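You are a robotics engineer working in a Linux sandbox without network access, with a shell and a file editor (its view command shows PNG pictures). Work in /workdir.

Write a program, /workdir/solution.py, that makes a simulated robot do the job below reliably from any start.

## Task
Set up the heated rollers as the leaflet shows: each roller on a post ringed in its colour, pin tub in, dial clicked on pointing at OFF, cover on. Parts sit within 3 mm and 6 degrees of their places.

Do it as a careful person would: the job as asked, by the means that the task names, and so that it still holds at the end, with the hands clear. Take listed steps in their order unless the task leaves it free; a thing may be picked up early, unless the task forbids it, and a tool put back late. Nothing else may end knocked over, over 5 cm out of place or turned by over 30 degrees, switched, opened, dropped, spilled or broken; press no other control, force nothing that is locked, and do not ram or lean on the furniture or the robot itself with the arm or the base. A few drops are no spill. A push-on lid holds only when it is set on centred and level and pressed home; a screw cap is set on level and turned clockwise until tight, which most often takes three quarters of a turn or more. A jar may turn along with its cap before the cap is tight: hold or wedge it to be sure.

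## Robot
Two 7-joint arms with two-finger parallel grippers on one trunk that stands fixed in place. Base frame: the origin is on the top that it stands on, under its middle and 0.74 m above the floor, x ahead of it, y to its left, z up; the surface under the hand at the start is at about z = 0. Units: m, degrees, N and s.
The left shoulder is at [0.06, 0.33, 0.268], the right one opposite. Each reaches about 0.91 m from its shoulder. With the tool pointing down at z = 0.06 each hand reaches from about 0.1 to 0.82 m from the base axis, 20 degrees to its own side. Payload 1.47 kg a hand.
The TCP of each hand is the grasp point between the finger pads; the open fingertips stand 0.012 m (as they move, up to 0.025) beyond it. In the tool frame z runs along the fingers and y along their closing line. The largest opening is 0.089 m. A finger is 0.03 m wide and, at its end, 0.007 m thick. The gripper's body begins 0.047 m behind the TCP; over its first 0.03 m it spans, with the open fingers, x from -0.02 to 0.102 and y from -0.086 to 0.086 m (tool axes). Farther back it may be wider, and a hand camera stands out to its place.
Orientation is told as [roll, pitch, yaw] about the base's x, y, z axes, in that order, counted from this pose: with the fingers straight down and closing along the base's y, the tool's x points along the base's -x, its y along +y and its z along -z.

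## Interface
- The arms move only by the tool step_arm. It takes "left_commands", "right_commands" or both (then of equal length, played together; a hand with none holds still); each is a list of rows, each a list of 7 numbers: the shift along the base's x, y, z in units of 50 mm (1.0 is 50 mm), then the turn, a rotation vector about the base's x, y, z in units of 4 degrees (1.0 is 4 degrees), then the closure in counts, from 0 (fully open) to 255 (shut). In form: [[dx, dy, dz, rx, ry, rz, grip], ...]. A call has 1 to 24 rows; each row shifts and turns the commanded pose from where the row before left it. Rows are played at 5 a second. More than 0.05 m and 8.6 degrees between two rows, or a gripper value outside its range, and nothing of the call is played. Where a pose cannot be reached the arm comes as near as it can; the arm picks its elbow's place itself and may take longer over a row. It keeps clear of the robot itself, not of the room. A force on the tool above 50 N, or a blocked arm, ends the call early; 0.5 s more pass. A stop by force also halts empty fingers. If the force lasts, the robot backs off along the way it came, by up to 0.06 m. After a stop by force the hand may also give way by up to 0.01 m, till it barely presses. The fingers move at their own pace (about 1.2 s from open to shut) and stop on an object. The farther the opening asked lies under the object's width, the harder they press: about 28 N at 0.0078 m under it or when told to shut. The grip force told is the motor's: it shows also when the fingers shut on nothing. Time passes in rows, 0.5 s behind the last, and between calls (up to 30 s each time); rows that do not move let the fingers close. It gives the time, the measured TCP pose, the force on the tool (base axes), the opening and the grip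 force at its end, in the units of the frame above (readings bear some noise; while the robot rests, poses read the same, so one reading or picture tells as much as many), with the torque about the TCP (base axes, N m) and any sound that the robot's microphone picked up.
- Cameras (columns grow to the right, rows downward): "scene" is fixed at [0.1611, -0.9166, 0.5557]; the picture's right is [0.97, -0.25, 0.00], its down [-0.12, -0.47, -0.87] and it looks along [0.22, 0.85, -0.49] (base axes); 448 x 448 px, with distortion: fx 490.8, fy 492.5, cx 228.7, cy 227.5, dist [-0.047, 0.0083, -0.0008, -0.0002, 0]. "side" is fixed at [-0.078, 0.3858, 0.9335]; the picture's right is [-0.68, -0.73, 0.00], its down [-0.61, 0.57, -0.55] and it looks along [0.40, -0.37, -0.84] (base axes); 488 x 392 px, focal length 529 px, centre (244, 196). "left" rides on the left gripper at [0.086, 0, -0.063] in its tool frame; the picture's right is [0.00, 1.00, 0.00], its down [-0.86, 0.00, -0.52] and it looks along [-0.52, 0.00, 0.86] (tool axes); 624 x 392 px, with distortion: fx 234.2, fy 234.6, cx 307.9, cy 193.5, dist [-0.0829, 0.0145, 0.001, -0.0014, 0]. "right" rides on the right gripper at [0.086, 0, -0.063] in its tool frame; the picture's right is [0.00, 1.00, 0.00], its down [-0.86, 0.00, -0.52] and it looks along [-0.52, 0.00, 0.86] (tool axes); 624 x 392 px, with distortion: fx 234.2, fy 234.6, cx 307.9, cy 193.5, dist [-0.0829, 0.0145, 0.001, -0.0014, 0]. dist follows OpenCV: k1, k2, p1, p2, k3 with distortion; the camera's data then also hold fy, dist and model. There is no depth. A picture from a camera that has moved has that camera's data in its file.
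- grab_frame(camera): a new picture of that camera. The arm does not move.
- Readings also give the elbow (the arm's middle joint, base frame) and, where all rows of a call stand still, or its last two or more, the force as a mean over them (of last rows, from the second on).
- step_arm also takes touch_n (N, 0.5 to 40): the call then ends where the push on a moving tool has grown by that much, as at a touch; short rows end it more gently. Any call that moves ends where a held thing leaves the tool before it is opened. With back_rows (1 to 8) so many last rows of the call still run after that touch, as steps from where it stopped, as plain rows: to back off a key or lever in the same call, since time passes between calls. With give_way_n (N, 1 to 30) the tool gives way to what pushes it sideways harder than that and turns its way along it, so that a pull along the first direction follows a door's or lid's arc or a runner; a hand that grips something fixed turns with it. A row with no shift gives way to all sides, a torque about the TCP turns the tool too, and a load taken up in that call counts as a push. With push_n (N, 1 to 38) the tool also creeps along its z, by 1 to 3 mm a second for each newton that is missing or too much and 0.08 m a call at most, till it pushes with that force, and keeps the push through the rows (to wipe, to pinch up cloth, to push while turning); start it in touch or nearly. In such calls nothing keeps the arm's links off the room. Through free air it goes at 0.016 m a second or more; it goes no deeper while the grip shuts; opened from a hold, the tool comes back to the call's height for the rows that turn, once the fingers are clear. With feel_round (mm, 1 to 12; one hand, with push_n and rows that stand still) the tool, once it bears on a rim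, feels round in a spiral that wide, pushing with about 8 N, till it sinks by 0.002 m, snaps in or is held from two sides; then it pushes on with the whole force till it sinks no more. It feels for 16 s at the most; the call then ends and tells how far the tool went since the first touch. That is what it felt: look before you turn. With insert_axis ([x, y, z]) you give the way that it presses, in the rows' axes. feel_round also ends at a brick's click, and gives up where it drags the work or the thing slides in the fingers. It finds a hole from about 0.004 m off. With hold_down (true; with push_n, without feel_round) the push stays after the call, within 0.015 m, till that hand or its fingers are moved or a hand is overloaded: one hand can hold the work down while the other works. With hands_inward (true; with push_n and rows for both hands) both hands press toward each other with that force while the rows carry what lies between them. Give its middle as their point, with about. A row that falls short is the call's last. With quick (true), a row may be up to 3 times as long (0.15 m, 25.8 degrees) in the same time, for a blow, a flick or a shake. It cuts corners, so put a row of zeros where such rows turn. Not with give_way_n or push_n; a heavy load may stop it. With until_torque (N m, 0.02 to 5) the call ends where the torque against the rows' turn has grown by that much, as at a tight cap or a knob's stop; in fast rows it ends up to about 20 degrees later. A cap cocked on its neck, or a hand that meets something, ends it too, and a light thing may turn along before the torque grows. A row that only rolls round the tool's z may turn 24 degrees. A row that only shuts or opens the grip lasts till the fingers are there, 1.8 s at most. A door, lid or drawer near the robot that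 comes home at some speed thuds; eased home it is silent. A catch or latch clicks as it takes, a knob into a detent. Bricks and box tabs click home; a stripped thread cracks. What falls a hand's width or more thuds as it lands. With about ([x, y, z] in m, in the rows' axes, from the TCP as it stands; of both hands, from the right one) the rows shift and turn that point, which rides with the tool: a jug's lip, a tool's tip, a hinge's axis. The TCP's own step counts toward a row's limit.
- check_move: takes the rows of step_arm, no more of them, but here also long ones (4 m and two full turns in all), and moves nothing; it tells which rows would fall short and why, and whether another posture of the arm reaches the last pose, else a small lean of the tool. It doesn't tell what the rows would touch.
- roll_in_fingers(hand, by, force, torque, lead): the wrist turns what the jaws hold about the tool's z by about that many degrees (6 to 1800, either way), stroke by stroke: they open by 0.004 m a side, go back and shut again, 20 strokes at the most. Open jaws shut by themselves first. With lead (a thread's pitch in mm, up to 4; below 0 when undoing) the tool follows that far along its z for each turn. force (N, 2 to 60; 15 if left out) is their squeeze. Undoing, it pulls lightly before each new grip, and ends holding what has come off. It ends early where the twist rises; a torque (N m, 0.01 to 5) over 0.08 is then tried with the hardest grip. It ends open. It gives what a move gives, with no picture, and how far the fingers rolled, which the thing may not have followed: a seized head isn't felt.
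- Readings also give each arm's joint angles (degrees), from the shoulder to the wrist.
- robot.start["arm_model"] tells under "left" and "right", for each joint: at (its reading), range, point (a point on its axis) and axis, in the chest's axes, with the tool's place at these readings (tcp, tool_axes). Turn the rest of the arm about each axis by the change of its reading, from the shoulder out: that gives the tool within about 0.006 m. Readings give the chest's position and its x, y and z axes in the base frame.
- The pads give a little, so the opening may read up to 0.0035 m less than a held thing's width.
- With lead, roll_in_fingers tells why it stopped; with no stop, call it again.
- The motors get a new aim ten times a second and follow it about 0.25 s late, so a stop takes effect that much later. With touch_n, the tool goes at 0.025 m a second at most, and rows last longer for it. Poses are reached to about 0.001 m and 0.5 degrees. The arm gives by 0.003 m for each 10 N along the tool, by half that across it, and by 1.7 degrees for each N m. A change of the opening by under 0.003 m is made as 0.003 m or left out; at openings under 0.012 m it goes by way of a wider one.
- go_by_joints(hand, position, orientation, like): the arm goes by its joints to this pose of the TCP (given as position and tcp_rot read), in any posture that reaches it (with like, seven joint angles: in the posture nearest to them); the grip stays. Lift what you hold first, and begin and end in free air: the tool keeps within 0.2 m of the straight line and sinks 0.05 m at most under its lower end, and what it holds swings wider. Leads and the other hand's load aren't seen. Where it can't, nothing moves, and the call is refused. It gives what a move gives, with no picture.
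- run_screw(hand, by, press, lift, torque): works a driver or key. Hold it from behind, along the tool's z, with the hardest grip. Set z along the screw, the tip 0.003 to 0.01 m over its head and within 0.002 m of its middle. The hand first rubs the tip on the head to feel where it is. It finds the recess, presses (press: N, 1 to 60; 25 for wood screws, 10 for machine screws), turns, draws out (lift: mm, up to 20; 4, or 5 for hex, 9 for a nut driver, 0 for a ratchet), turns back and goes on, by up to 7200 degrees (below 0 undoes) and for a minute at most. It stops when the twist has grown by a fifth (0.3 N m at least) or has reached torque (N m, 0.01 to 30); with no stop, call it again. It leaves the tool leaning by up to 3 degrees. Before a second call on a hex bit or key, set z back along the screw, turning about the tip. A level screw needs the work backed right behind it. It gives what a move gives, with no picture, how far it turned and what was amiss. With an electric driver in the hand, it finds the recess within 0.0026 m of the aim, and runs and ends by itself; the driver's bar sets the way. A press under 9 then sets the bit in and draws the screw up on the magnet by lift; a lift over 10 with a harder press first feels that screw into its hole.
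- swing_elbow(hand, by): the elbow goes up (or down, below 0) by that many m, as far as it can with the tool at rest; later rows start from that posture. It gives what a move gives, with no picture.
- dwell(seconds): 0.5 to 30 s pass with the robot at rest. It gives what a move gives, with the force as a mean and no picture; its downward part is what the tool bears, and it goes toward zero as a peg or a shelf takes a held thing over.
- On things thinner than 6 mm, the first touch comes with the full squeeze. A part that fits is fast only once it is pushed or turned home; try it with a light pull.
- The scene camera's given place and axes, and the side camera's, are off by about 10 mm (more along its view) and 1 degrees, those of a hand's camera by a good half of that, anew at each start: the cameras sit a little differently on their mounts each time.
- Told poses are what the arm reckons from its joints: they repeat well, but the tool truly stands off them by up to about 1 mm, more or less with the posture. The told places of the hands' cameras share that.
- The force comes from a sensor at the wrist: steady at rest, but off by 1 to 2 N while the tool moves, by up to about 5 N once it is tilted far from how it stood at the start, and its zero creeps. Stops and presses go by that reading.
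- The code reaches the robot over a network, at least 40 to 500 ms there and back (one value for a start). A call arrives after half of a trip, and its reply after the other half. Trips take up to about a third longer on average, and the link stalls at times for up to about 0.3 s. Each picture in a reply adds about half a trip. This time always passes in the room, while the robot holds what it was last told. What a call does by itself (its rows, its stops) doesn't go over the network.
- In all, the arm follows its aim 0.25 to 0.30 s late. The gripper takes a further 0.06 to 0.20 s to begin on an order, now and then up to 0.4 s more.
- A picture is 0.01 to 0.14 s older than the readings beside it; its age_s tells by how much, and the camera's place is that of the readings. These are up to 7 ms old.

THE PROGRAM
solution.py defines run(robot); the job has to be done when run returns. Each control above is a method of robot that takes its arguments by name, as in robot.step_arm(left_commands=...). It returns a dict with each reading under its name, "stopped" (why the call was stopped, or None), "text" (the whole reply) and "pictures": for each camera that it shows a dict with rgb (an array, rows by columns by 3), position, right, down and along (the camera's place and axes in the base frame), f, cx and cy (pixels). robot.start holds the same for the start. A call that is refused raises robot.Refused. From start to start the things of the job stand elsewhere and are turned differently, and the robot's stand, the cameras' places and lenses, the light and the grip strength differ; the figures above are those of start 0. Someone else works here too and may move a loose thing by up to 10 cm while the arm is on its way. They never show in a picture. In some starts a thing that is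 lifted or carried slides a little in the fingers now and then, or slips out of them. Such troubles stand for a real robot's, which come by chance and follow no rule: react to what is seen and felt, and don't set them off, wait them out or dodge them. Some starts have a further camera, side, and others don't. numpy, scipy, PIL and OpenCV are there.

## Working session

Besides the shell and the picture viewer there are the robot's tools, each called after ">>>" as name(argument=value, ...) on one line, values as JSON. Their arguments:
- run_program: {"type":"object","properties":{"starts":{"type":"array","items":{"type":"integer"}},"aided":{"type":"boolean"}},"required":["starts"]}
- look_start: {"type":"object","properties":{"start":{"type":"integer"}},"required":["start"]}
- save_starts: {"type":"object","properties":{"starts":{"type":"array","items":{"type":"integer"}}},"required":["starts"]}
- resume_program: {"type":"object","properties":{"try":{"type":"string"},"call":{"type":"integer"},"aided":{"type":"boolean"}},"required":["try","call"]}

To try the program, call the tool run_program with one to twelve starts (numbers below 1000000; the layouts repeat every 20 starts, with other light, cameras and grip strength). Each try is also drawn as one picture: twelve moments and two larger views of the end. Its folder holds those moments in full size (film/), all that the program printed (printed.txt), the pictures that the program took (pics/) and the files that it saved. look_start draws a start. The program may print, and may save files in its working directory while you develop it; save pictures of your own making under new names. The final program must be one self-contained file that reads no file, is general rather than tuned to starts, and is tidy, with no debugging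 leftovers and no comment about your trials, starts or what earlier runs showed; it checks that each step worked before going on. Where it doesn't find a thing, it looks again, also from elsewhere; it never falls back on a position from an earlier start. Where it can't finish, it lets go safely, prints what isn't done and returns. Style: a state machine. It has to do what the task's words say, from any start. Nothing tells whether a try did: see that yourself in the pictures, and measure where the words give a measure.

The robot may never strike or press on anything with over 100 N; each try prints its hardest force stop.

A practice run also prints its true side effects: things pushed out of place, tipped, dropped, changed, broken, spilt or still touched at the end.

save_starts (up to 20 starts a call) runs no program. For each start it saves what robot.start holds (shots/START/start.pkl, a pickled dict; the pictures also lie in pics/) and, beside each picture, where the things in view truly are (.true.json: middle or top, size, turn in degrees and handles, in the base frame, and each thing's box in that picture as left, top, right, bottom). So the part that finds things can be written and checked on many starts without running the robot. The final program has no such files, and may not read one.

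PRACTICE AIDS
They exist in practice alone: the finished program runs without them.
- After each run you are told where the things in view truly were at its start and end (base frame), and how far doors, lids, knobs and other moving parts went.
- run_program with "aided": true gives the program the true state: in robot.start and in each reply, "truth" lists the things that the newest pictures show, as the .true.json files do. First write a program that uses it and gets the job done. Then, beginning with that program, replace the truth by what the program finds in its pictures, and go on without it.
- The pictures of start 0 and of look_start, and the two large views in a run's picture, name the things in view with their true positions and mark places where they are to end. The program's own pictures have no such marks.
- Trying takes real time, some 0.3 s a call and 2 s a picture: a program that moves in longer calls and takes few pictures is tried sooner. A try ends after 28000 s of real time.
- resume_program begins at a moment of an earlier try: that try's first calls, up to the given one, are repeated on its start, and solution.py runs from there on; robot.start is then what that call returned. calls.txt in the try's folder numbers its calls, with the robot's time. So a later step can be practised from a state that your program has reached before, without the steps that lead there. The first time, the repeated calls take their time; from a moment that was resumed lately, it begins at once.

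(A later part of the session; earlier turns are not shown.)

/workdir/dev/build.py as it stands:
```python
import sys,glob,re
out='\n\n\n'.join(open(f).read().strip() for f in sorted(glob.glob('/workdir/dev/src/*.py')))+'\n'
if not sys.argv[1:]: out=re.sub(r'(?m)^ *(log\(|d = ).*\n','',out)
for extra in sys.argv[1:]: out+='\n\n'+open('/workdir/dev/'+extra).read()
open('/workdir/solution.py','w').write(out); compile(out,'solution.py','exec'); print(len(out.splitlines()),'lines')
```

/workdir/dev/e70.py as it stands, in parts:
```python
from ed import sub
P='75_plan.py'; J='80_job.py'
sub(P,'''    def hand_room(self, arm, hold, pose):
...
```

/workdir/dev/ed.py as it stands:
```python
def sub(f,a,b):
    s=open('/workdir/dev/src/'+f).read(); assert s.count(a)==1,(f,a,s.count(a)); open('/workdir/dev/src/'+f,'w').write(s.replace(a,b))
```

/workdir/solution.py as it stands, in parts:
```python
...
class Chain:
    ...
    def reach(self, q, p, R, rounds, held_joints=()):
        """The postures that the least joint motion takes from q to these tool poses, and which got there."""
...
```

```bash
cd /workdir/dev; python build.py; diff final_030.py ../solution.py; awk 'length>120' ../solution.py; python -m pyflakes ../solution.py 2>&1 | head
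```

```text
2340 lines
16c16
< from itertools import chain, islice
---
> from itertools import chain, islice, product
828a829,832
>     def width_in(self, hold):
>         """How far apart the part keeps the fingers, with the tool at hold in its frame."""
>         return self.height if abs(hold.R[2, 1]) > 0.7 else self.width
> 
921,923c925,930
<         return (cylinder_outlines(eye, self.BODY_RADIUS, 0, self.LID_LOW, "colour", (True, False))
<                 + cylinder_outlines(eye, self.radius, self.LID_LOW, self.height, "colour")[:2]
<                 + end_outlines(eye, self.radius - 0.001, self.height, 1))
---
>         """The rims count double, since the sides tell little of how it sits and the label's edges can mimic them."""
>         radius, lid_low = self.radius - 0.0007, self.LID_LOW - 0.001
>         rims = [cylinder_outlines(eye, radius, 0, lid_low, "colour")[0],
>                 cylinder_outlines(eye, radius, lid_low, self.height, "white", bevel=0.0005)[0],
>                 cylinder_outlines(eye, radius, lid_low, self.height, "colour", bevel=0.0005)[1]]
>         return 2 * rims + cylinder_outlines(eye, radius, 0.005, 0.025, "colour", (False, False))
1542c1549
<         self.heater, self.parts, self.dial_clicked = None, [], False
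---
>         self.heater, self.parts, self.hemmed_in, self.dial_clicked = None, [], [], False
1571a1579,1581
>     def is_over_heater(self, part):
>         return heater_solids(self.heater)[0].distance(np.r_[part.solids()[0].pose.p[:2], BODY_TOP / 2]) < 0
> 
1573,1575c1583,1585
<         """The loose parts that are wanted next. Any that lie on the heater come first, before they are hemmed in."""
<         parts, body = self.loose(self.due_kinds()), heater_solids(self.heater)[0]
<         return [part for part in parts if body.distance(np.r_[part.solids()[0].pose.p[:2], BODY_TOP / 2]) < 0] or parts
---
>         """The loose parts that are wanted next. Those that are hemmed in, or soon would be, come first."""
>         parts = self.loose(self.due_kinds())
>         return [part for part in parts if part in self.hemmed_in or self.is_over_heater(part)] or parts
1645a1656,1666
> END_HOLD_COST = 5
> 
> 
> def end_holds(kind):
>     """The ways to pinch a lying part by its ends, for when its side is too close to something else."""
>     found = []
>     for aside, dip, way in product((0, 0.006), (kind.radius - 0.0045, 0.004), (1, -1)):
>         R = turn(X_AXIS * way * np.pi / 2) @ turn(Y_AXIS * np.pi / 2)
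>         hold = Pose(UP * kind.height / 2, R) @ Pose([aside, 0, dip - tip_reach(kind.height)])
>         found.append((END_HOLD_COST + 50 * (aside + kind.radius - dip), hold))
>     return found
1675c1696,1703
<     return sorted(found, key=lambda way: way[0])
---
>     return sorted(found + end_holds(kind) * (lying and kind is not COVER), key=lambda way: way[0])
> 
> 
> @lru_cache(maxsize=None)
> def closing_skin(width):
>     """Points on the hand as it is opened for this width, and on the fingertips once they have closed on it."""
>     closed = gripper_skin(round(width * 1000))
>     return np.r_[gripper_skin(round((width + SLACK) * 1000)), closed[closed[:, 2] > 0.015]]
1746a1775
>         self.width = part.kind.width_in(hold)
1758,1760d1786
<         width = round(self.kind.width * 1000)
<         closed = gripper_skin(width)
<         self.skin = np.r_[gripper_skin(width + round(SLACK * 1000)), closed[closed[:, 2] > 0.015]]
1768c1794
<         skin = tool.at(self.skin)
---
>         skin = tool.at(closing_skin(self.kind.width_in(hold)))
1978c2004
<         return abs(self.arm.opening - self.plan.part.kind.width) < 0.0045
---
>         return abs(self.arm.opening - self.plan.width) < 0.0045
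2029a2056,2065
>     def plans_making_way(self, parts):
>         """Yields moves that take a neighbour away from those of the parts that only their neighbours keep from reach."""
>         world, everything, neighbours = self.world, self.world.parts, self.world.neighbours(parts)
>         world.parts = [part for part in everything if part not in neighbours]
>         world.hemmed_in = [part for part in parts if neighbours
>                            and (world.is_over_heater(part) or self.plan_via_spots(part, MOST_COST, 2))]
>         world.parts = everything
>         for part in world.neighbours(world.hemmed_in) if world.hemmed_in else ():
>             yield self.plan_to(part, world.spot_goals(part, part.pose.tilt > 45, world.hemmed_in), MOST_COST)
> 
2089,2090c2125
<                       (self.plan_to(part, self.world.spot_goals(part, part.pose.tilt > 45, parts), MOST_COST)
<                        for part in self.world.neighbours(parts)))
---
>                       self.plans_making_way(parts))
2118c2153
<         arm.grip(kind.width + SLACK)
---
>         arm.grip(plan.width + SLACK)
2251c2286
<         self.arm.grip(part.kind.width + SLACK)
---
>         self.arm.grip(self.plan.width + SLACK)
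2265c2300
<             arm.grip(max(arm.opening, self.plan.part.kind.width + SLACK))
---
>             arm.grip(max(arm.opening, self.plan.width + SLACK))
2289c2324
<             self.arm.grip(self.plan.part.kind.width + SLACK)
---
>             self.arm.grip(self.plan.width + SLACK)
        """Yields moves that take a neighbour away from those of the parts that only their neighbours keep from reach."""
python3.13: No module named pyflakes
```

```bash
cd /workdir/dev; export OMP_NUM_THREADS=1; python - <<'E'
from ed import sub
sub('80_job.py','"""Yields moves that take a neighbour away from those of the parts that only their neighbours keep from reach."""','"""Yields moves that take a neighbour away from these parts, if it is neighbours that are in the way."""')
E
python build.py; awk 'length>120' ../solution.py; grep -nE "log\(|pickle|open\(|truth" ../solution.py; cp ../solution.py final_034.py; cp -r src src_bak11; (timeout 400 python sim.py 027_start508 > /tmp/a1.txt 2>&1) & (timeout 400 python sim.py 026_start409 > /tmp/a2.txt 2>&1); wait; cat /tmp/a1.txt /tmp/a2.txt | cut -c1-150
```

```text
2340 lines
337:            return -0.5 * np.log((value + 0.06) / 1.2)
027_start508
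  15 plans 56s oracle 0
    5 purple [0.4622 0.2062 0.016 ] tilt 90 left phi 75 cost 4.2 seat [16. 16. -0. 96. 1. 83. 5.]
    10 purple [0.2251 0.1984 0.016 ] tilt 90 right phi 90 cost 9.9 (array([0.424, 0.18 , 0.024]), 90) [ 21. 4. 52. 119. 2. 44. -108.]
    11 purple [0.424 0.18 0.024] tilt 90 right phi -45 cost 5.7 seat [ 69. 16. 4. 108. -56. 56. 106.]
026_start409
  14 plans 35s oracle 0
    10 teal [0.3098 0.1189 0.0124] tilt 90 right phi -75 cost 5.3 seat [ 62. -7. -7. 129. 11. 46. -43.]
```

>>> run_program(starts=[3000,3022,3046,3067,3089,3113,3136,3157,3168,3184,3210,3225])

```text
start 3000: the program ran to its end; ended at 820 s after 545 calls; force stops 0; side effects: none; picture: runs/034_start3000/film.png
truly, at the start (base frame, m): roller heater middle [0.275, -0.077, 0.051], turned -144.0 degrees; pink hair roller middle [0.422, 0.35, 0.042], turned -90.0 degrees; pink hair roller middle [0.314, 0.216, 0.042], turned 170.0 degrees; pink hair roller middle [0.291, 0.361, 0.042], turned 159.0 degrees; purple hair roller middle [0.443, 0.276, 0.042], turned 28.0 degrees; purple hair roller middle [0.487, 0.172, 0.035], turned 5.0 degrees; purple hair roller middle [0.234, 0.287, 0.042], turned -10.0 degrees; purple hair roller middle [0.233, 0.161, 0.042], turned 18.0 degrees; teal hair roller middle [0.403, 0.189, 0.042], turned -146.0 degrees; teal hair roller middle [0.351, 0.324, 0.042], turned -173.0 degrees; teal hair roller middle [0.34, 0.152, 0.042], turned -90.0 degrees; teal hair roller middle [0.34, 0.284, 0.042], turned -90.0 degrees; pin tub middle [0.245, -0.331, 0.033], turned -90.0 degrees; roller cover middle [0.399, -0.401, 0.065], turned -90.0 degrees; heat dial middle [0.271, -0.436, 0.017], turned -88.0 degrees; pink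 t-shirt middle [0.388, 0.531, 0.048], its own corners (two of the hem, then the upper outer ends) [[0.38, 0.625, 0.008], [0.407, 0.521, 0.006], [0.259, 0.611, 0.016], [0.448, 0.6, 0.005]], the middle of its top edge [0.356, 0.42, 0.008], 12% lying open
truly, at the end (base frame, m): roller heater middle [0.275, -0.077, 0.051], turned -144.0 degrees; pink hair roller middle [0.285, -0.139, 0.084], turned 138.0 degrees; pink hair roller middle [0.398, -0.057, 0.084], turned 108.0 degrees; pink hair roller middle [0.342, -0.098, 0.084], turned 54.0 degrees; purple hair roller middle [0.286, -0.068, 0.084], turned -72.0 degrees; purple hair roller middle [0.24, -0.101, 0.084], turned -50.0 degrees; purple hair roller middle [0.375, -0.002, 0.084], turned 40.0 degrees; purple hair roller middle [0.331, -0.035, 0.084], turned 28.0 degrees; teal hair roller middle [0.253, -0.022, 0.084], turned 139.0 degrees; teal hair roller middle [0.344, 0.044, 0.084], turned 106.0 degrees; teal hair roller middle [0.207, -0.055, 0.084], turned -159.0 degrees; teal hair roller middle [0.298, 0.011, 0.084], turned -102.0 degrees; pin tub middle [0.204, -0.192, 0.067], turned -20.0 degrees; roller cover middle [0.31, -0.051, 0.099], turned 36.0 degrees; heat dial middle [0.145, -0.109, 0.051], turned -145.0 degrees; pink t-shirt middle [0.388, 0.531, 0.048], its own corners (two of the hem, then the upper outer ends) [[0.38, 0.625, 0.008], [0.407, 0.521, 0.006], [0.259, 0.611, 0.016], [0.448, 0.6, 0.005]], the middle of its top edge [0.356, 0.42, 0.008], 12% lying open
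approach: the pink roller is not to be seen where it was
The heated rollers are set up.

start 3022: the program ran to its end; ended at 936 s after 546 calls; force stops 0; side effects: none; picture: runs/034_start3022/film.png
truly, at the start (base frame, m): roller heater middle [0.283, -0.063, 0.051], turned 167.0 degrees; pink hair roller middle [0.422, 0.35, 0.042], turned -90.0 degrees; pink hair roller middle [0.358, 0.191, 0.042], turned 14.0 degrees; pink hair roller middle [0.188, 0.397, 0.019], turned 72.0 degrees; purple hair roller middle [0.437, 0.283, 0.042], turned -135.0 degrees; purple hair roller middle [0.422, 0.152, 0.042], turned -90.0 degrees; purple hair roller middle [0.294, 0.329, 0.042], turned -150.0 degrees; purple hair roller middle [0.184, 0.145, 0.016], turned -89.0 degrees; teal hair roller middle [0.422, 0.218, 0.042], turned -90.0 degrees; teal hair roller middle [0.319, 0.388, 0.04], turned -92.0 degrees; teal hair roller middle [0.371, 0.138, 0.042], turned 26.0 degrees; teal hair roller middle [0.325, 0.262, 0.042], turned -50.0 degrees; pin tub middle [0.233, -0.279, 0.033], turned -97.0 degrees; roller cover middle [0.392, -0.394, 0.065], turned -91.0 degrees; heat dial middle [0.258, -0.42, 0.017], turned 53.0 degrees; pink t-shirt middle [0.388, 0.531, 0.048], its own corners (two of the hem, then the upper outer ends) [[0.38, 0.625, 0.008], [0.407, 0.521, 0.006], [0.259, 0.611, 0.016], [0.448, 0.6, 0.005]], the middle of its top edge [0.356, 0.42, 0.008], 12% lying open
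truly, at the end (base frame, m): roller heater middle [0.283, -0.063, 0.051], turned 167.0 degrees; pink hair roller middle [0.379, -0.143, 0.084], turned 159.0 degrees; pink hair roller middle [0.311, -0.127, 0.084], turned 16.0 degrees; pink hair roller middle [0.243, -0.111, 0.084], turned -53.0 degrees; purple hair roller middle [0.406, -0.089, 0.084], turned 155.0 degrees; purple hair roller middle [0.297, -0.064, 0.084], turned -119.0 degrees; purple hair roller middle [0.352, -0.076, 0.084], turned 158.0 degrees; purple hair roller middle [0.242, -0.052, 0.084], turned -71.0 degrees; teal hair roller middle [0.364, -0.023, 0.084], turned -90.0 degrees; teal hair roller middle [0.254, 0.003, 0.084], turned 62.0 degrees; teal hair roller middle [0.309, -0.01, 0.084], turned 13.0 degrees; teal hair roller middle [0.418, -0.034, 0.084], turned -48.0 degrees; pin tub middle [0.151, -0.086, 0.067], turned -67.0 degrees; roller cover middle [0.325, -0.072, 0.099], turned -13.0 degrees; heat dial middle [0.173, 0.014, 0.051], turned 168.0 degrees; pink t-shirt middle [0.389, 0.532, 0.048], its own corners (two of the hem, then the upper outer ends) [[0.38, 0.626, 0.008], [0.408, 0.522, 0.006], [0.259, 0.612, 0.016], [0.449, 0.601, 0.005]], the middle of its top edge [0.357, 0.421, 0.008], 12% lying open
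The heated rollers are set up.

start 3046: the program ran to its end; ended at 710 s after 495 calls; force stops 0; side effects: none; picture: runs/034_start3046/film.png
truly, at the start (base frame, m): roller heater middle [0.326, -0.076, 0.051], turned 79.0 degrees; pink hair roller middle [0.422, 0.35, 0.042], turned -90.0 degrees; pink hair roller middle [0.34, 0.218, 0.042], turned -90.0 degrees; pink hair roller middle [0.282, 0.353, 0.042], turned 67.0 degrees; purple hair roller middle [0.422, 0.284, 0.042], turned -90.0 degrees; purple hair roller middle [0.437, 0.157, 0.042], turned -145.0 degrees; purple hair roller middle [0.275, 0.298, 0.042], turned 2.0 degrees; purple hair roller middle [0.276, 0.191, 0.042], turned -83.0 degrees; teal hair roller middle [0.448, 0.221, 0.042], turned 94.0 degrees; teal hair roller middle [0.374, 0.386, 0.041], turned 177.0 degrees; teal hair roller middle [0.34, 0.152, 0.042], turned -90.0 degrees; teal hair roller middle [0.364, 0.313, 0.042], turned -102.0 degrees; pin tub middle [0.245, -0.331, 0.033], turned -90.0 degrees; roller cover middle [0.399, -0.401, 0.065], turned -90.0 degrees; heat dial middle [0.231, -0.485, 0.017], turned -98.0 degrees; roller set leaflet middle [0.596, 0.026, 0.133], turned -85.0 degrees
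truly, at the end (base frame, m): roller heater middle [0.326, -0.076, 0.051], turned 79.0 degrees; pink hair roller middle [0.277, -0.038, 0.084], turned -93.0 degrees; pink hair roller middle [0.263, -0.107, 0.084], turned -165.0 degrees; pink hair roller middle [0.249, -0.175, 0.084], turned -4.0 degrees; purple hair roller middle [0.325, -0.09, 0.084], turned -127.0 degrees; purple hair roller middle [0.304, -0.2, 0.084], turned -152.0 degrees; purple hair roller middle [0.315, -0.145, 0.084], turned -74.0 degrees; purple hair roller middle [0.336, -0.035, 0.084], turned -140.0 degrees; teal hair roller middle [0.359, -0.211, 0.084], turned 97.0 degrees; teal hair roller middle [0.391, -0.046, 0.084], turned -121.0 degrees; teal hair roller middle [0.38, -0.101, 0.084], turned -110.0 degrees; teal hair roller middle [0.369, -0.156, 0.084], turned 169.0 degrees; pin tub middle [0.299, 0.056, 0.067], turned -13.0 degrees; roller cover middle [0.317, -0.118, 0.099], turned -101.0 degrees; heat dial middle [0.399, 0.036, 0.051], turned 79.0 degrees; pink t-shirt middle [0.388, 0.531, 0.048], its own corners (two of the hem, then the upper outer ends) [[0.38, 0.625, 0.008], [0.407, 0.521, 0.006], [0.259, 0.611, 0.016], [0.448, 0.6, 0.005]], the middle of its top edge [0.356, 0.42, 0.008], 12% lying open
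The heated rollers are set up.

start 3067: the program ran to its end; ended at 1117 s after 738 calls; force stops 0; side effects: none; picture: runs/034_start3067/film.png
truly, at the start (base frame, m): roller heater middle [0.256, 0.04, 0.051], turned -90.0 degrees; pink hair roller middle [0.422, 0.45, 0.042], turned -90.0 degrees; pink hair roller middle [0.34, 0.318, 0.042], turned -90.0 degrees; pink hair roller middle [0.273, 0.435, 0.042], turned -92.0 degrees; purple hair roller middle [0.429, 0.395, 0.042], turned -173.0 degrees; purple hair roller middle [0.427, 0.23, 0.042], turned 20.0 degrees; purple hair roller middle [0.258, 0.384, 0.042], turned -90.0 degrees; purple hair roller middle [0.125, 0.251, 0.034], turned -55.0 degrees; teal hair roller middle [0.398, 0.333, 0.042], turned -81.0 degrees; teal hair roller middle [0.34, 0.45, 0.042], turned -90.0 degrees; teal hair roller middle [0.346, 0.273, 0.042], turned 86.0 degrees; teal hair roller middle [0.35, 0.388, 0.042], turned 127.0 degrees; pin tub middle [0.208, -0.186, 0.031], turned -110.0 degrees; roller cover middle [0.399, -0.301, 0.065], turned -90.0 degrees; heat dial middle [0.26, -0.365, 0.017], turned -164.0 degrees; roller set leaflet middle [0.602, 0.06, 0.133], turned -85.0 degrees
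truly, at the end (base frame, m): roller heater middle [0.255, 0.04, 0.051], turned -90.0 degrees; pink hair roller middle [0.311, 0.152, 0.084], turned -90.0 degrees; pink hair roller middle [0.312, 0.012, 0.084], turned -134.0 degrees; pink hair roller middle [0.312, 0.082, 0.084], turned 151.0 degrees; purple hair roller middle [0.253, 0.109, 0.084], turned 179.0 degrees; purple hair roller middle [0.253, 0.166, 0.084], turned -24.0 degrees; purple hair roller middle [0.254, -0.002, 0.084], turned -89.0 degrees; purple hair roller middle [0.254, 0.053, 0.084], turned -46.0 degrees; teal hair roller middle [0.198, 0.053, 0.084], turned -127.0 degrees; teal hair roller middle [0.197, 0.109, 0.084], turned -175.0 degrees; teal hair roller middle [0.197, 0.166, 0.084], turned 97.0 degrees; teal hair roller middle [0.197, -0.002, 0.084], turned -27.0 degrees; pin tub middle [0.308, -0.084, 0.067], turned -169.0 degrees; roller cover middle [0.256, 0.081, 0.099], turned -90.0 degrees; heat dial middle [0.206, -0.085, 0.051], turned -93.0 degrees; pink t-shirt middle [0.388, 0.631, 0.048], its own corners (two of the hem, then the upper outer ends) [[0.38, 0.725, 0.008], [0.407, 0.621, 0.006], [0.259, 0.711, 0.016], [0.448, 0.7, 0.005]], the middle of its top edge [0.356, 0.52, 0.008], 12% lying open
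approach: the pink roller is not to be seen where it was
grasp: the fingers met something on their way to the dial
approach: the dial is not to be seen where it was
grasp: the fingers met something on their way to the dial
choose_harder: no cover is to be seen
The heated rollers are set up.

start 3089: the program ran to its end; ended at 736 s after 506 calls; force stops 0; side effects: none; picture: runs/034_start3089/film.png
truly, at the start (base frame, m): roller heater middle [0.297, -0.096, 0.051], turned -165.0 degrees; pink hair roller middle [0.404, 0.357, 0.042], turned 6.0 degrees; pink hair roller middle [0.343, 0.212, 0.042], turned -92.0 degrees; pink hair roller middle [0.266, 0.347, 0.042], turned -92.0 degrees; purple hair roller middle [0.39, 0.269, 0.042], turned -13.0 degrees; purple hair roller middle [0.409, 0.122, 0.042], turned -57.0 degrees; purple hair roller middle [0.264, 0.281, 0.042], turned -92.0 degrees; purple hair roller middle [0.168, 0.2, 0.034], turned -18.0 degrees; teal hair roller middle [0.417, 0.195, 0.042], turned -120.0 degrees; teal hair roller middle [0.354, 0.365, 0.042], turned -74.0 degrees; teal hair roller middle [0.311, 0.086, 0.012], turned -178.0 degrees; teal hair roller middle [0.346, 0.278, 0.042], turned -92.0 degrees; pin tub middle [0.245, -0.331, 0.033], turned -90.0 degrees; roller cover middle [0.399, -0.401, 0.065], turned -90.0 degrees; heat dial middle [0.236, -0.479, 0.017], turned 47.0 degrees; roller set leaflet middle [0.61, -0.075, 0.133], turned -90.0 degrees
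truly, at the end (base frame, m): roller heater middle [0.297, -0.096, 0.051], turned -165.0 degrees; pink hair roller middle [0.352, -0.14, 0.084], turned 4.0 degrees; pink hair roller middle [0.284, -0.158, 0.084], turned -103.0 degrees; pink hair roller middle [0.419, -0.122, 0.084], turned -152.0 degrees; purple hair roller middle [0.364, -0.077, 0.084], turned -13.0 degrees; purple hair roller middle [0.418, -0.062, 0.084], turned -100.0 degrees; purple hair roller middle [0.31, -0.09, 0.084], turned -56.0 degrees; purple hair roller middle [0.255, -0.105, 0.084], turned 4.0 degrees; teal hair roller middle [0.296, -0.037, 0.084], turned 172.0 degrees; teal hair roller middle [0.35, -0.022, 0.084], turned -153.0 degrees; teal hair roller middle [0.241, -0.05, 0.084], turned -108.0 degrees; teal hair roller middle [0.405, -0.008, 0.084], turned -96.0 degrees; pin tub middle [0.19, -0.178, 0.067], turned -22.0 degrees; roller cover middle [0.338, -0.085, 0.099], turned 14.0 degrees; heat dial middle [0.164, -0.079, 0.051], turned -167.0 degrees; pink t-shirt middle [0.388, 0.531, 0.048], its own corners (two of the hem, then the upper outer ends) [[0.38, 0.625, 0.008], [0.407, 0.521, 0.006], [0.259, 0.611, 0.016], [0.448, 0.6, 0.005]], the middle of its top edge [0.356, 0.42, 0.008], 12% lying open
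The heated rollers are set up.

start 3113: the program ran to its end; ended at 932 s after 586 calls; force stops 0; side effects: none; picture: runs/034_start3113/film.png
truly, at the start (base frame, m): roller heater middle [0.282, -0.067, 0.051], turned 3.0 degrees; pink hair roller middle [0.392, 0.363, 0.042], turned 148.0 degrees; pink hair roller middle [0.34, 0.218, 0.042], turned -90.0 degrees; pink hair roller middle [0.238, 0.365, 0.042], turned -143.0 degrees; purple hair roller middle [0.407, 0.282, 0.042], turned 95.0 degrees; purple hair roller middle [0.451, 0.161, 0.042], turned 108.0 degrees; purple hair roller middle [0.258, 0.284, 0.042], turned -90.0 degrees; purple hair roller middle [0.151, 0.143, 0.034], turned -30.0 degrees; teal hair roller middle [0.498, 0.227, 0.012], turned 93.0 degrees; teal hair roller middle [0.315, 0.369, 0.042], turned -122.0 degrees; teal hair roller middle [0.375, 0.169, 0.042], turned -91.0 degrees; teal hair roller middle [0.317, 0.288, 0.042], turned -91.0 degrees; pin tub middle [0.236, -0.363, 0.033], turned 171.0 degrees; roller cover middle [0.399, -0.401, 0.065], turned -90.0 degrees; heat dial middle [0.272, -0.456, 0.017], turned -8.0 degrees; roller set leaflet middle [0.613, -0.084, 0.133], turned -91.0 degrees
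truly, at the end (base frame, m): roller heater middle [0.282, -0.067, 0.051], turned 3.0 degrees; pink hair roller middle [0.306, -0.009, 0.084], turned 105.0 degrees; pink hair roller middle [0.237, -0.014, 0.084], turned -103.0 degrees; pink hair roller middle [0.167, -0.017, 0.084], turned -117.0 degrees; purple hair roller middle [0.267, -0.07, 0.084], turned 80.0 degrees; purple hair roller middle [0.324, -0.067, 0.084], turned 84.0 degrees; purple hair roller middle [0.212, -0.073, 0.084], turned -21.0 degrees; purple hair roller middle [0.156, -0.076, 0.084], turned -45.0 degrees; teal hair roller middle [0.159, -0.132, 0.084], turned 130.0 degrees; teal hair roller middle [0.27, -0.126, 0.084], turned 163.0 degrees; teal hair roller middle [0.326, -0.123, 0.084], turned -161.0 degrees; teal hair roller middle [0.215, -0.129, 0.084], turned -94.0 degrees; pin tub middle [0.403, -0.008, 0.067], turned -111.0 degrees; roller cover middle [0.241, -0.069, 0.099], turned 3.0 degrees; heat dial middle [0.408, -0.11, 0.051], turned 3.0 degrees; pink t-shirt middle [0.388, 0.531, 0.048], its own corners (two of the hem, then the upper outer ends) [[0.38, 0.625, 0.008], [0.407, 0.521, 0.006], [0.259, 0.611, 0.016], [0.448, 0.6, 0.005]], the middle of its top edge [0.356, 0.42, 0.008], 12% lying open
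approach: the pink roller is not to be seen where it was
The heated rollers are set up.

start 3136: the program ran to its end; ended at 792 s after 528 calls; force stops 0; side effects: none; picture: runs/034_start3136/film.png
truly, at the start (base frame, m): roller heater middle [0.296, 0.022, 0.051], turned -83.0 degrees; pink hair roller middle [0.339, 0.456, 0.042], turned 99.0 degrees; pink hair roller middle [0.29, 0.318, 0.042], turned -90.0 degrees; pink hair roller middle [0.208, 0.45, 0.042], turned -90.0 degrees; purple hair roller middle [0.389, 0.375, 0.042], turned 97.0 degrees; purple hair roller middle [0.372, 0.252, 0.042], turned -90.0 degrees; purple hair roller middle [0.208, 0.384, 0.042], turned -90.0 degrees; purple hair roller middle [0.048, 0.244, 0.034], turned 50.0 degrees; teal hair roller middle [0.372, 0.318, 0.042], turned -90.0 degrees; teal hair roller middle [0.264, 0.449, 0.042], turned 55.0 degrees; teal hair roller middle [0.309, 0.233, 0.042], turned 149.0 degrees; teal hair roller middle [0.275, 0.399, 0.042], turned 16.0 degrees; pin tub middle [0.195, -0.231, 0.033], turned -90.0 degrees; roller cover middle [0.349, -0.301, 0.065], turned -90.0 degrees; heat dial middle [0.172, -0.404, 0.017], turned 149.0 degrees; lid board middle [0.307, -0.301, 0.004], turned -90.0 degrees
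truly, at the end (base frame, m): roller heater middle [0.296, 0.022, 0.051], turned -83.0 degrees; pink hair roller middle [0.347, 0.07, 0.084], turned 95.0 degrees; pink hair roller middle [0.355, 0.001, 0.084], turned -140.0 degrees; pink hair roller middle [0.338, 0.14, 0.084], turned -146.0 degrees; purple hair roller middle [0.279, 0.147, 0.084], turned 87.0 degrees; purple hair roller middle [0.286, 0.091, 0.084], turned -103.0 degrees; purple hair roller middle [0.292, 0.035, 0.084], turned -139.0 degrees; purple hair roller middle [0.299, -0.02, 0.084], turned 48.0 degrees; teal hair roller middle [0.236, 0.029, 0.084], turned 169.0 degrees; teal hair roller middle [0.223, 0.14, 0.084], turned -25.0 degrees; teal hair roller middle [0.23, 0.084, 0.084], turned 136.0 degrees; teal hair roller middle [0.243, -0.027, 0.084], turned -63.0 degrees; pin tub middle [0.362, -0.094, 0.067], turned -103.0 degrees; roller cover middle [0.292, 0.063, 0.099], turned -83.0 degrees; heat dial middle [0.261, -0.107, 0.051], turned -83.0 degrees; pink t-shirt middle [0.338, 0.631, 0.048], its own corners (two of the hem, then the upper outer ends) [[0.329, 0.725, 0.008], [0.357, 0.621, 0.006], [0.209, 0.712, 0.016], [0.397, 0.7, 0.005]], the middle of its top edge [0.305, 0.521, 0.008], 12% lying open
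The heated rollers are set up.

start 3157: the program ran to its end; ended at 950 s after 600 calls; force stops 0; side effects: none; picture: runs/034_start3157/film.png
truly, at the start (base frame, m): roller heater middle [0.285, 0.018, 0.051], turned -96.0 degrees; pink hair roller middle [0.422, 0.45, 0.042], turned -90.0 degrees; pink hair roller middle [0.315, 0.316, 0.042], turned 2.0 degrees; pink hair roller middle [0.258, 0.45, 0.042], turned -90.0 degrees; purple hair roller middle [0.422, 0.384, 0.042], turned -90.0 degrees; purple hair roller middle [0.402, 0.229, 0.042], turned 85.0 degrees; purple hair roller middle [0.258, 0.384, 0.042], turned -90.0 degrees; purple hair roller middle [0.227, 0.298, 0.042], turned 34.0 degrees; teal hair roller middle [0.444, 0.322, 0.042], turned -61.0 degrees; teal hair roller middle [0.366, 0.438, 0.042], turned 129.0 degrees; teal hair roller middle [0.34, 0.252, 0.042], turned -90.0 degrees; teal hair roller middle [0.311, 0.388, 0.042], turned -60.0 degrees; pin tub middle [0.245, -0.231, 0.033], turned -90.0 degrees; roller cover middle [0.399, -0.301, 0.065], turned -90.0 degrees; heat dial middle [0.248, -0.382, 0.017], turned 153.0 degrees; roller set leaflet middle [0.589, 0.068, 0.133], turned -87.0 degrees
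truly, at the end (base frame, m): roller heater middle [0.285, 0.018, 0.051], turned -96.0 degrees; pink hair roller middle [0.354, 0.123, 0.084], turned -104.0 degrees; pink hair roller middle [0.338, -0.017, 0.084], turned -79.0 degrees; pink hair roller middle [0.345, 0.053, 0.084], turned -154.0 degrees; purple hair roller middle [0.285, 0.032, 0.084], turned -113.0 degrees; purple hair roller middle [0.291, 0.087, 0.084], turned 75.0 degrees; purple hair roller middle [0.278, -0.023, 0.084], turned -180.0 degrees; purple hair roller middle [0.296, 0.143, 0.084], turned -38.0 degrees; teal hair roller middle [0.229, 0.038, 0.084], turned -85.0 degrees; teal hair roller middle [0.241, 0.149, 0.084], turned 98.0 degrees; teal hair roller middle [0.222, -0.017, 0.084], turned -143.0 degrees; teal hair roller middle [0.235, 0.093, 0.084], turned -135.0 degrees; pin tub middle [0.323, -0.111, 0.067], turned -89.0 degrees; roller cover middle [0.289, 0.058, 0.099], turned -96.0 degrees; heat dial middle [0.222, -0.1, 0.051], turned -96.0 degrees; pink t-shirt middle [0.388, 0.631, 0.048], its own corners (two of the hem, then the upper outer ends) [[0.38, 0.725, 0.008], [0.407, 0.621, 0.006], [0.259, 0.711, 0.016], [0.448, 0.7, 0.005]], the middle of its top edge [0.356, 0.52, 0.008], 12% lying open
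carry: the left hand did not arrive (stopped in row 5 (left hand): the held thing left the tool; the commanded pose is now the measured one)
carry: the right arm was stopped on its way (stopped (right hand): the held thing left the tool; the commanded pose is now the measured one)
The heated rollers are set up.

start 3168: the program ran to its end; ended at 756 s after 528 calls; force stops 0; side effects: none; picture: runs/034_start3168/film.png
truly, at the start (base frame, m): roller heater middle [0.338, -0.185, 0.051], turned -88.0 degrees; pink hair roller middle [0.403, 0.257, 0.042], turned 5.0 degrees; pink hair roller middle [0.358, 0.102, 0.042], turned 1.0 degrees; pink hair roller middle [0.283, 0.251, 0.042], turned 75.0 degrees; purple hair roller middle [0.496, 0.199, 0.016], turned -100.0 degrees; purple hair roller middle [0.424, 0.085, 0.042], turned -128.0 degrees; purple hair roller middle [0.191, 0.197, 0.016], turned 90.0 degrees; purple hair roller middle [0.2, 0.089, 0.034], turned -175.0 degrees; teal hair roller middle [0.438, 0.135, 0.042], turned 5.0 degrees; teal hair roller middle [0.34, 0.25, 0.042], turned -90.0 degrees; teal hair roller middle [0.354, 0.053, 0.042], turned 144.0 degrees; teal hair roller middle [0.356, 0.173, 0.042], turned -36.0 degrees; pin tub middle [0.24, -0.476, 0.033], turned -78.0 degrees; roller cover middle [0.399, -0.501, 0.065], turned -90.0 degrees; heat dial middle [0.241, -0.557, 0.017], turned 18.0 degrees; roller board middle [0.34, 0.151, 0.004], turned -90.0 degrees
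truly, at the end (base frame, m): roller heater middle [0.338, -0.185, 0.051], turned -88.0 degrees; pink hair roller middle [0.395, -0.211, 0.084], turned 29.0 degrees; pink hair roller middle [0.39, -0.071, 0.084], turned -40.0 degrees; pink hair roller middle [0.392, -0.14, 0.084], turned 90.0 degrees; purple hair roller middle [0.337, -0.227, 0.084], turned -127.0 degrees; purple hair roller middle [0.334, -0.116, 0.084], turned -165.0 degrees; purple hair roller middle [0.336, -0.171, 0.084], turned 1.0 degrees; purple hair roller middle [0.331, -0.06, 0.084], turned -163.0 degrees; teal hair roller middle [0.276, -0.061, 0.084], turned -54.0 degrees; teal hair roller middle [0.279, -0.173, 0.084], turned 169.0 degrees; teal hair roller middle [0.282, -0.229, 0.084], turned 75.0 degrees; teal hair roller middle [0.277, -0.118, 0.084], turned -46.0 degrees; pin tub middle [0.395, -0.307, 0.067], turned -26.0 degrees; roller cover middle [0.336, -0.144, 0.099], turned -88.0 degrees; heat dial middle [0.293, -0.311, 0.051], turned -87.0 degrees; pink t-shirt middle [0.388, 0.431, 0.048], its own corners (two of the hem, then the upper outer ends) [[0.38, 0.525, 0.008], [0.407, 0.421, 0.006], [0.259, 0.511, 0.016], [0.448, 0.5, 0.005]], the middle of its top edge [0.355, 0.32, 0.008], 12% lying open
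The heated rollers are set up.

start 3184: the program ran to its end; ended at 1103 s after 658 calls; force stops 0; side effects: none; picture: runs/034_start3184/film.png
truly, at the start (base frame, m): roller heater middle [0.275, -0.138, 0.051], turned 0.0 degrees; pink hair roller middle [0.499, 0.291, 0.019], turned 88.0 degrees; pink hair roller middle [0.322, 0.182, 0.042], turned -37.0 degrees; pink hair roller middle [0.189, 0.281, 0.019], turned -84.0 degrees; purple hair roller middle [0.392, 0.241, 0.042], turned 44.0 degrees; purple hair roller middle [0.422, 0.102, 0.042], turned -90.0 degrees; purple hair roller middle [0.258, 0.234, 0.042], turned -90.0 degrees; purple hair roller middle [0.167, 0.09, 0.034], turned -83.0 degrees; teal hair roller middle [0.399, 0.178, 0.042], turned -113.0 degrees; teal hair roller middle [0.324, 0.301, 0.042], turned -130.0 degrees; teal hair roller middle [0.356, 0.083, 0.042], turned 123.0 degrees; teal hair roller middle [0.31, 0.252, 0.042], turned 100.0 degrees; pin tub middle [0.244, -0.396, 0.033], turned -172.0 degrees; roller cover middle [0.399, -0.451, 0.065], turned -90.0 degrees; heat dial middle [0.236, -0.555, 0.017], turned 116.0 degrees; roller board middle [0.34, 0.201, 0.004], turned -90.0 degrees
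truly, at the end (base frame, m): roller heater middle [0.275, -0.138, 0.051], turned 0.0 degrees; pink hair roller middle [0.233, -0.082, 0.084], turned -163.0 degrees; pink hair roller middle [0.163, -0.081, 0.084], turned -118.0 degrees; pink hair roller middle [0.303, -0.082, 0.084], turned -113.0 degrees; purple hair roller middle [0.149, -0.14, 0.084], turned 15.0 degrees; purple hair roller middle [0.317, -0.141, 0.084], turned -104.0 degrees; purple hair roller middle [0.26, -0.14, 0.084], turned -58.0 degrees; purple hair roller middle [0.205, -0.14, 0.084], turned -44.0 degrees; teal hair roller middle [0.26, -0.196, 0.084], turned -113.0 degrees; teal hair roller middle [0.148, -0.196, 0.084], turned -91.0 degrees; teal hair roller middle [0.317, -0.196, 0.084], turned 53.0 degrees; teal hair roller middle [0.204, -0.196, 0.084], turned 36.0 degrees; pin tub middle [0.399, -0.086, 0.067], turned -95.0 degrees; roller cover middle [0.234, -0.138, 0.099], turned 0.0 degrees; heat dial middle [0.398, -0.189, 0.051], turned 0.0 degrees; pink t-shirt middle [0.388, 0.481, 0.048], its own corners (two of the hem, then the upper outer ends) [[0.38, 0.575, 0.008], [0.407, 0.471, 0.006], [0.259, 0.561, 0.016], [0.448, 0.55, 0.005]], the middle of its top edge [0.356, 0.37, 0.008], 12% lying open
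align: the purple roller is not in the fingers as it should be
carry: the right hand did not arrive (stopped in row 5 (right hand): the held thing left the tool; the commanded pose is now the measured one)
The heated rollers are set up.

start 3210: the program ran to its end; ended at 805 s after 525 calls; force stops 0; side effects: none; picture: runs/034_start3210/film.png
truly, at the start (base frame, m): roller heater middle [0.29, -0.125, 0.051], turned -90.0 degrees; pink hair roller middle [0.443, 0.313, 0.019], turned 98.0 degrees; pink hair roller middle [0.29, 0.168, 0.042], turned -90.0 degrees; pink hair roller middle [0.237, 0.318, 0.042], turned -66.0 degrees; purple hair roller middle [0.372, 0.234, 0.042], turned -90.0 degrees; purple hair roller middle [0.34, 0.103, 0.042], turned 0.0 degrees; purple hair roller middle [0.256, 0.222, 0.042], turned 166.0 degrees; purple hair roller middle [0.134, 0.086, 0.016], turned 92.0 degrees; teal hair roller middle [0.366, 0.155, 0.042], turned -16.0 degrees; teal hair roller middle [0.29, 0.3, 0.042], turned -90.0 degrees; teal hair roller middle [0.283, 0.059, 0.038], turned -41.0 degrees; teal hair roller middle [0.31, 0.23, 0.042], turned -24.0 degrees; pin tub middle [0.194, -0.365, 0.033], turned -3.0 degrees; roller cover middle [0.349, -0.451, 0.065], turned -90.0 degrees; heat dial middle [0.212, -0.493, 0.017], turned -57.0 degrees; roller board middle [0.29, 0.201, 0.004], turned -90.0 degrees
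truly, at the end (base frame, m): roller heater middle [0.29, -0.125, 0.051], turned -90.0 degrees; pink hair roller middle [0.346, -0.153, 0.084], turned 154.0 degrees; pink hair roller middle [0.346, -0.083, 0.084], turned -68.0 degrees; pink hair roller middle [0.346, -0.013, 0.084], turned -114.0 degrees; purple hair roller middle [0.288, -0.055, 0.084], turned -105.0 degrees; purple hair roller middle [0.288, -0.111, 0.084], turned -49.0 degrees; purple hair roller middle [0.289, 0.001, 0.084], turned 116.0 degrees; purple hair roller middle [0.288, -0.168, 0.084], turned -57.0 degrees; teal hair roller middle [0.232, 0.001, 0.084], turned -72.0 degrees; teal hair roller middle [0.232, -0.055, 0.084], turned -22.0 degrees; teal hair roller middle [0.232, -0.167, 0.084], turned -156.0 degrees; teal hair roller middle [0.232, -0.111, 0.084], turned -39.0 degrees; pin tub middle [0.343, -0.249, 0.067], turned -37.0 degrees; roller cover middle [0.29, -0.084, 0.099], turned -90.0 degrees; heat dial middle [0.24, -0.249, 0.051], turned -90.0 degrees; pink t-shirt middle [0.338, 0.481, 0.048], its own corners (two of the hem, then the upper outer ends) [[0.33, 0.575, 0.008], [0.357, 0.471, 0.006], [0.209, 0.561, 0.016], [0.398, 0.55, 0.005]], the middle of its top edge [0.306, 0.37, 0.008], 12% lying open
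The heated rollers are set up.

start 3225: the program ran to its end; ended at 830 s after 565 calls; force stops 0; side effects: none; picture: runs/034_start3225/film.png
truly, at the start (base frame, m): roller heater middle [0.282, -0.145, 0.051], turned -7.0 degrees; pink hair roller middle [0.422, 0.3, 0.042], turned -90.0 degrees; pink hair roller middle [0.374, 0.164, 0.042], turned -94.0 degrees; pink hair roller middle [0.191, 0.33, 0.019], turned 69.0 degrees; purple hair roller middle [0.491, 0.232, 0.016], turned -90.0 degrees; purple hair roller middle [0.492, 0.115, 0.016], turned -89.0 degrees; purple hair roller middle [0.246, 0.247, 0.042], turned 17.0 degrees; purple hair roller middle [0.136, 0.15, 0.034], turned -85.0 degrees; teal hair roller middle [0.422, 0.168, 0.042], turned -90.0 degrees; teal hair roller middle [0.306, 0.273, 0.042], turned -18.0 degrees; teal hair roller middle [0.314, 0.09, 0.042], turned -156.0 degrees; teal hair roller middle [0.314, 0.222, 0.042], turned 87.0 degrees; pin tub middle [0.245, -0.381, 0.033], turned -90.0 degrees; roller cover middle [0.399, -0.451, 0.065], turned -90.0 degrees; heat dial middle [0.211, -0.551, 0.015], turned 90.0 degrees; roller set leaflet middle [0.61, -0.125, 0.133], turned -90.0 degrees
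truly, at the end (base frame, m): roller heater middle [0.282, -0.145, 0.051], turned -7.0 degrees; pink hair roller middle [0.178, -0.075, 0.084], turned 168.0 degrees; pink hair roller middle [0.248, -0.084, 0.084], turned -171.0 degrees; pink hair roller middle [0.317, -0.093, 0.084], turned 26.0 degrees; purple hair roller middle [0.268, -0.145, 0.084], turned 64.0 degrees; purple hair roller middle [0.324, -0.153, 0.084], turned 134.0 degrees; purple hair roller middle [0.213, -0.138, 0.084], turned -38.0 degrees; purple hair roller middle [0.157, -0.131, 0.084], turned -20.0 degrees; teal hair roller middle [0.206, -0.194, 0.084], turned -123.0 degrees; teal hair roller middle [0.261, -0.201, 0.084], turned -128.0 degrees; teal hair roller middle [0.15, -0.186, 0.084], turned 148.0 degrees; teal hair roller middle [0.317, -0.208, 0.084], turned -19.0 degrees; pin tub middle [0.412, -0.109, 0.067], turned -71.0 degrees; roller cover middle [0.242, -0.14, 0.099], turned -7.0 degrees; heat dial middle [0.399, -0.211, 0.051], turned -8.0 degrees; pink t-shirt middle [0.388, 0.481, 0.048], its own corners (two of the hem, then the upper outer ends) [[0.38, 0.575, 0.008], [0.407, 0.471, 0.006], [0.259, 0.561, 0.016], [0.448, 0.55, 0.005]], the middle of its top edge [0.356, 0.37, 0.008], 12% lying open
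The heated rollers are set up.
```

```bash
cd /workdir; cmp solution.py dev/final_034.py && echo same; cat dev/endcheck.py; cat /tmp/m30.py; wc -l solution.py; ls
```

```text
same
from off import *
def check(name,h,pink,purple,teal,tub,cover,dial):
    H=Pose.flat(h[0]/1000,h[1]/1000,np.radians(h[2]))
    got={'pink roller':pink,'purple roller':purple,'teal roller':teal,'pin tub':[tub],'dial':[dial[:2]],'cover':[cover[:2]]}
    def errs(H):
        return {k.name:[min(np.linalg.norm((H@s).p[:2]*1000-np.array(g)) for g in got[k.name]) for s in k.seats] for k in KINDS}
    # the told yaw is rounded to a degree: take the best within that rounding
    best=min((errs(Pose.flat(h[0]/1000,h[1]/1000,np.radians(h[2]+d))) for d in np.linspace(-.5,.5,11)),key=lambda e:sum(np.sum(np.square(v)) for v in e.values()))
    print(name,' '.join('%s %.1f'%(k[:4],max(v)) for k,v in best.items()),'| dial',(dial[2]-h[2]+180)%360-180,'cover',(cover[2]-h[2]+90)%180-90)
if __name__=='__main__':
  check(1000,(275,-77,-144),[(399,-57),(285,-139),(342,-98)],[(330,-35),(239,-100),(376,-2),(286,-68)],[(253,-22),(344,43),(207,-55),(298,11)],(205,-192),(310,-52,36),(145,-109,-144))
  check(1021,(343,-88,-87),[(394,27),(401,-113),(397,-42)],[(344,-130),(335,39),(338,-18),(341,-74)],[(282,-20),(279,36),(288,-133),(285,-77)],(402,-209),(341,-47,-87),(300,-214,-87))
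  check(1042,(283,-63,167),[(379,-143),(311,-127),(243,-112)],[(406,-89),(351,-76),(297,-64),(243,-52)],[(418,-35),(255,3),(310,-10),(364,-22)],(149,-85),(325,-73,-13),(173,14,167))
  check(1063,(262,-155,-4),[(153,-91),(224,-96),(293,-100)],[(191,-153),(304,-159),(136,-149),(247,-156)],[(188,-208),(300,-215),(133,-205),(245,-212)],(388,-110),(221,-152,-4),(382,-212,-4))
  check(1085,(282,-145,-7),[(248,-84),(179,-75),(317,-93)],[(268,-146),(324,-153),(212,-138),(157,-131)],[(150,-186),(261,-201),(206,-194),(317,-208)],(413,-110),(242,-139,-7),(399,-211,-8))
  check(1106,(326,-76,79),[(263,-107),(250,-176),(276,-37)],[(336,-36),(304,-200),(314,-145),(326,-91)],[(370,-156),(391,-46),(380,-101),(359,-210)],(299,55),(319,-119,-101),(399,36,79))
  check(1127,(256,40,-89),[(312,12),(312,82),(311,152)],[(253,110),(252,166),(254,54),(254,-3)],[(199,-3),(198,53),(197,166),(198,110)],(310,-84),(255,81,-89),(207,-84,-90))
  check(1149,(297,-96,-165),[(351,-140),(284,-158),(419,-122)],[(255,-105),(309,-90),(364,-76),(419,-62)],[(404,-8),(295,-36),(242,-50),(350,-22)],(190,-177),(338,-85,14),(164,-79,-167))
  check(1171,(295,-92,-14),[(200,-11),(335,-44),(267,-27)],[(172,-63),(226,-77),(335,-104),(281,-91)],[(267,-145),(213,-132),(158,-118),(322,-158)],(428,-71),(255,-81,-14),(403,-171,-12))
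  check(1193,(282,-67,3),[(236,-14),(307,-10),(167,-18)],[(324,-67),(212,-73),(268,-70),(156,-76)],[(326,-123),(159,-132),(271,-125),(215,-129)],(402,-9),(241,-69,3),(408,-110,3))
  check(1216,(296,22,-83),[(346,71),(355,2),(338,140)],[(285,92),(292,36),(279,147),(299,-20)],[(242,-27),(223,140),(230,85),(236,29)],(363,-94),(291,63,-83),(261,-107,-84))
  check(1237,(285,18,-96),[(345,54),(337,-16),(353,123)],[(278,-24),(297,143),(285,32),(291,87)],[(241,149),(235,94),(223,-17),(229,38)],(324,-112),(289,59,-96),(222,-100,-96))
import glob, os
from PIL import Image, ImageDraw
ims=[]
for d in sorted(glob.glob('/workdir/runs/030_start*')):
    ps=sorted(glob.glob(d+'/pics/*.png'), key=lambda p:int(os.path.basename(p).split('_')[0]))
    im=Image.open(ps[-2]).convert('RGB').crop((130,20,500,372)).resize((444,422))
    ImageDraw.Draw(im).text((4,4),d[-4:]+' '+os.path.basename(ps[-2]),fill=(255,255,0))
    ims.append(im)
M=Image.new('RGB',(444*4,422*3))
for i,im in enumerate(ims): M.paste(im,(444*(i%4),422*(i//4)))
M.save('/workdir/view/end030.png')
2340 solution.py
dev
pics
runs
shots
solution.py
start0
view
```

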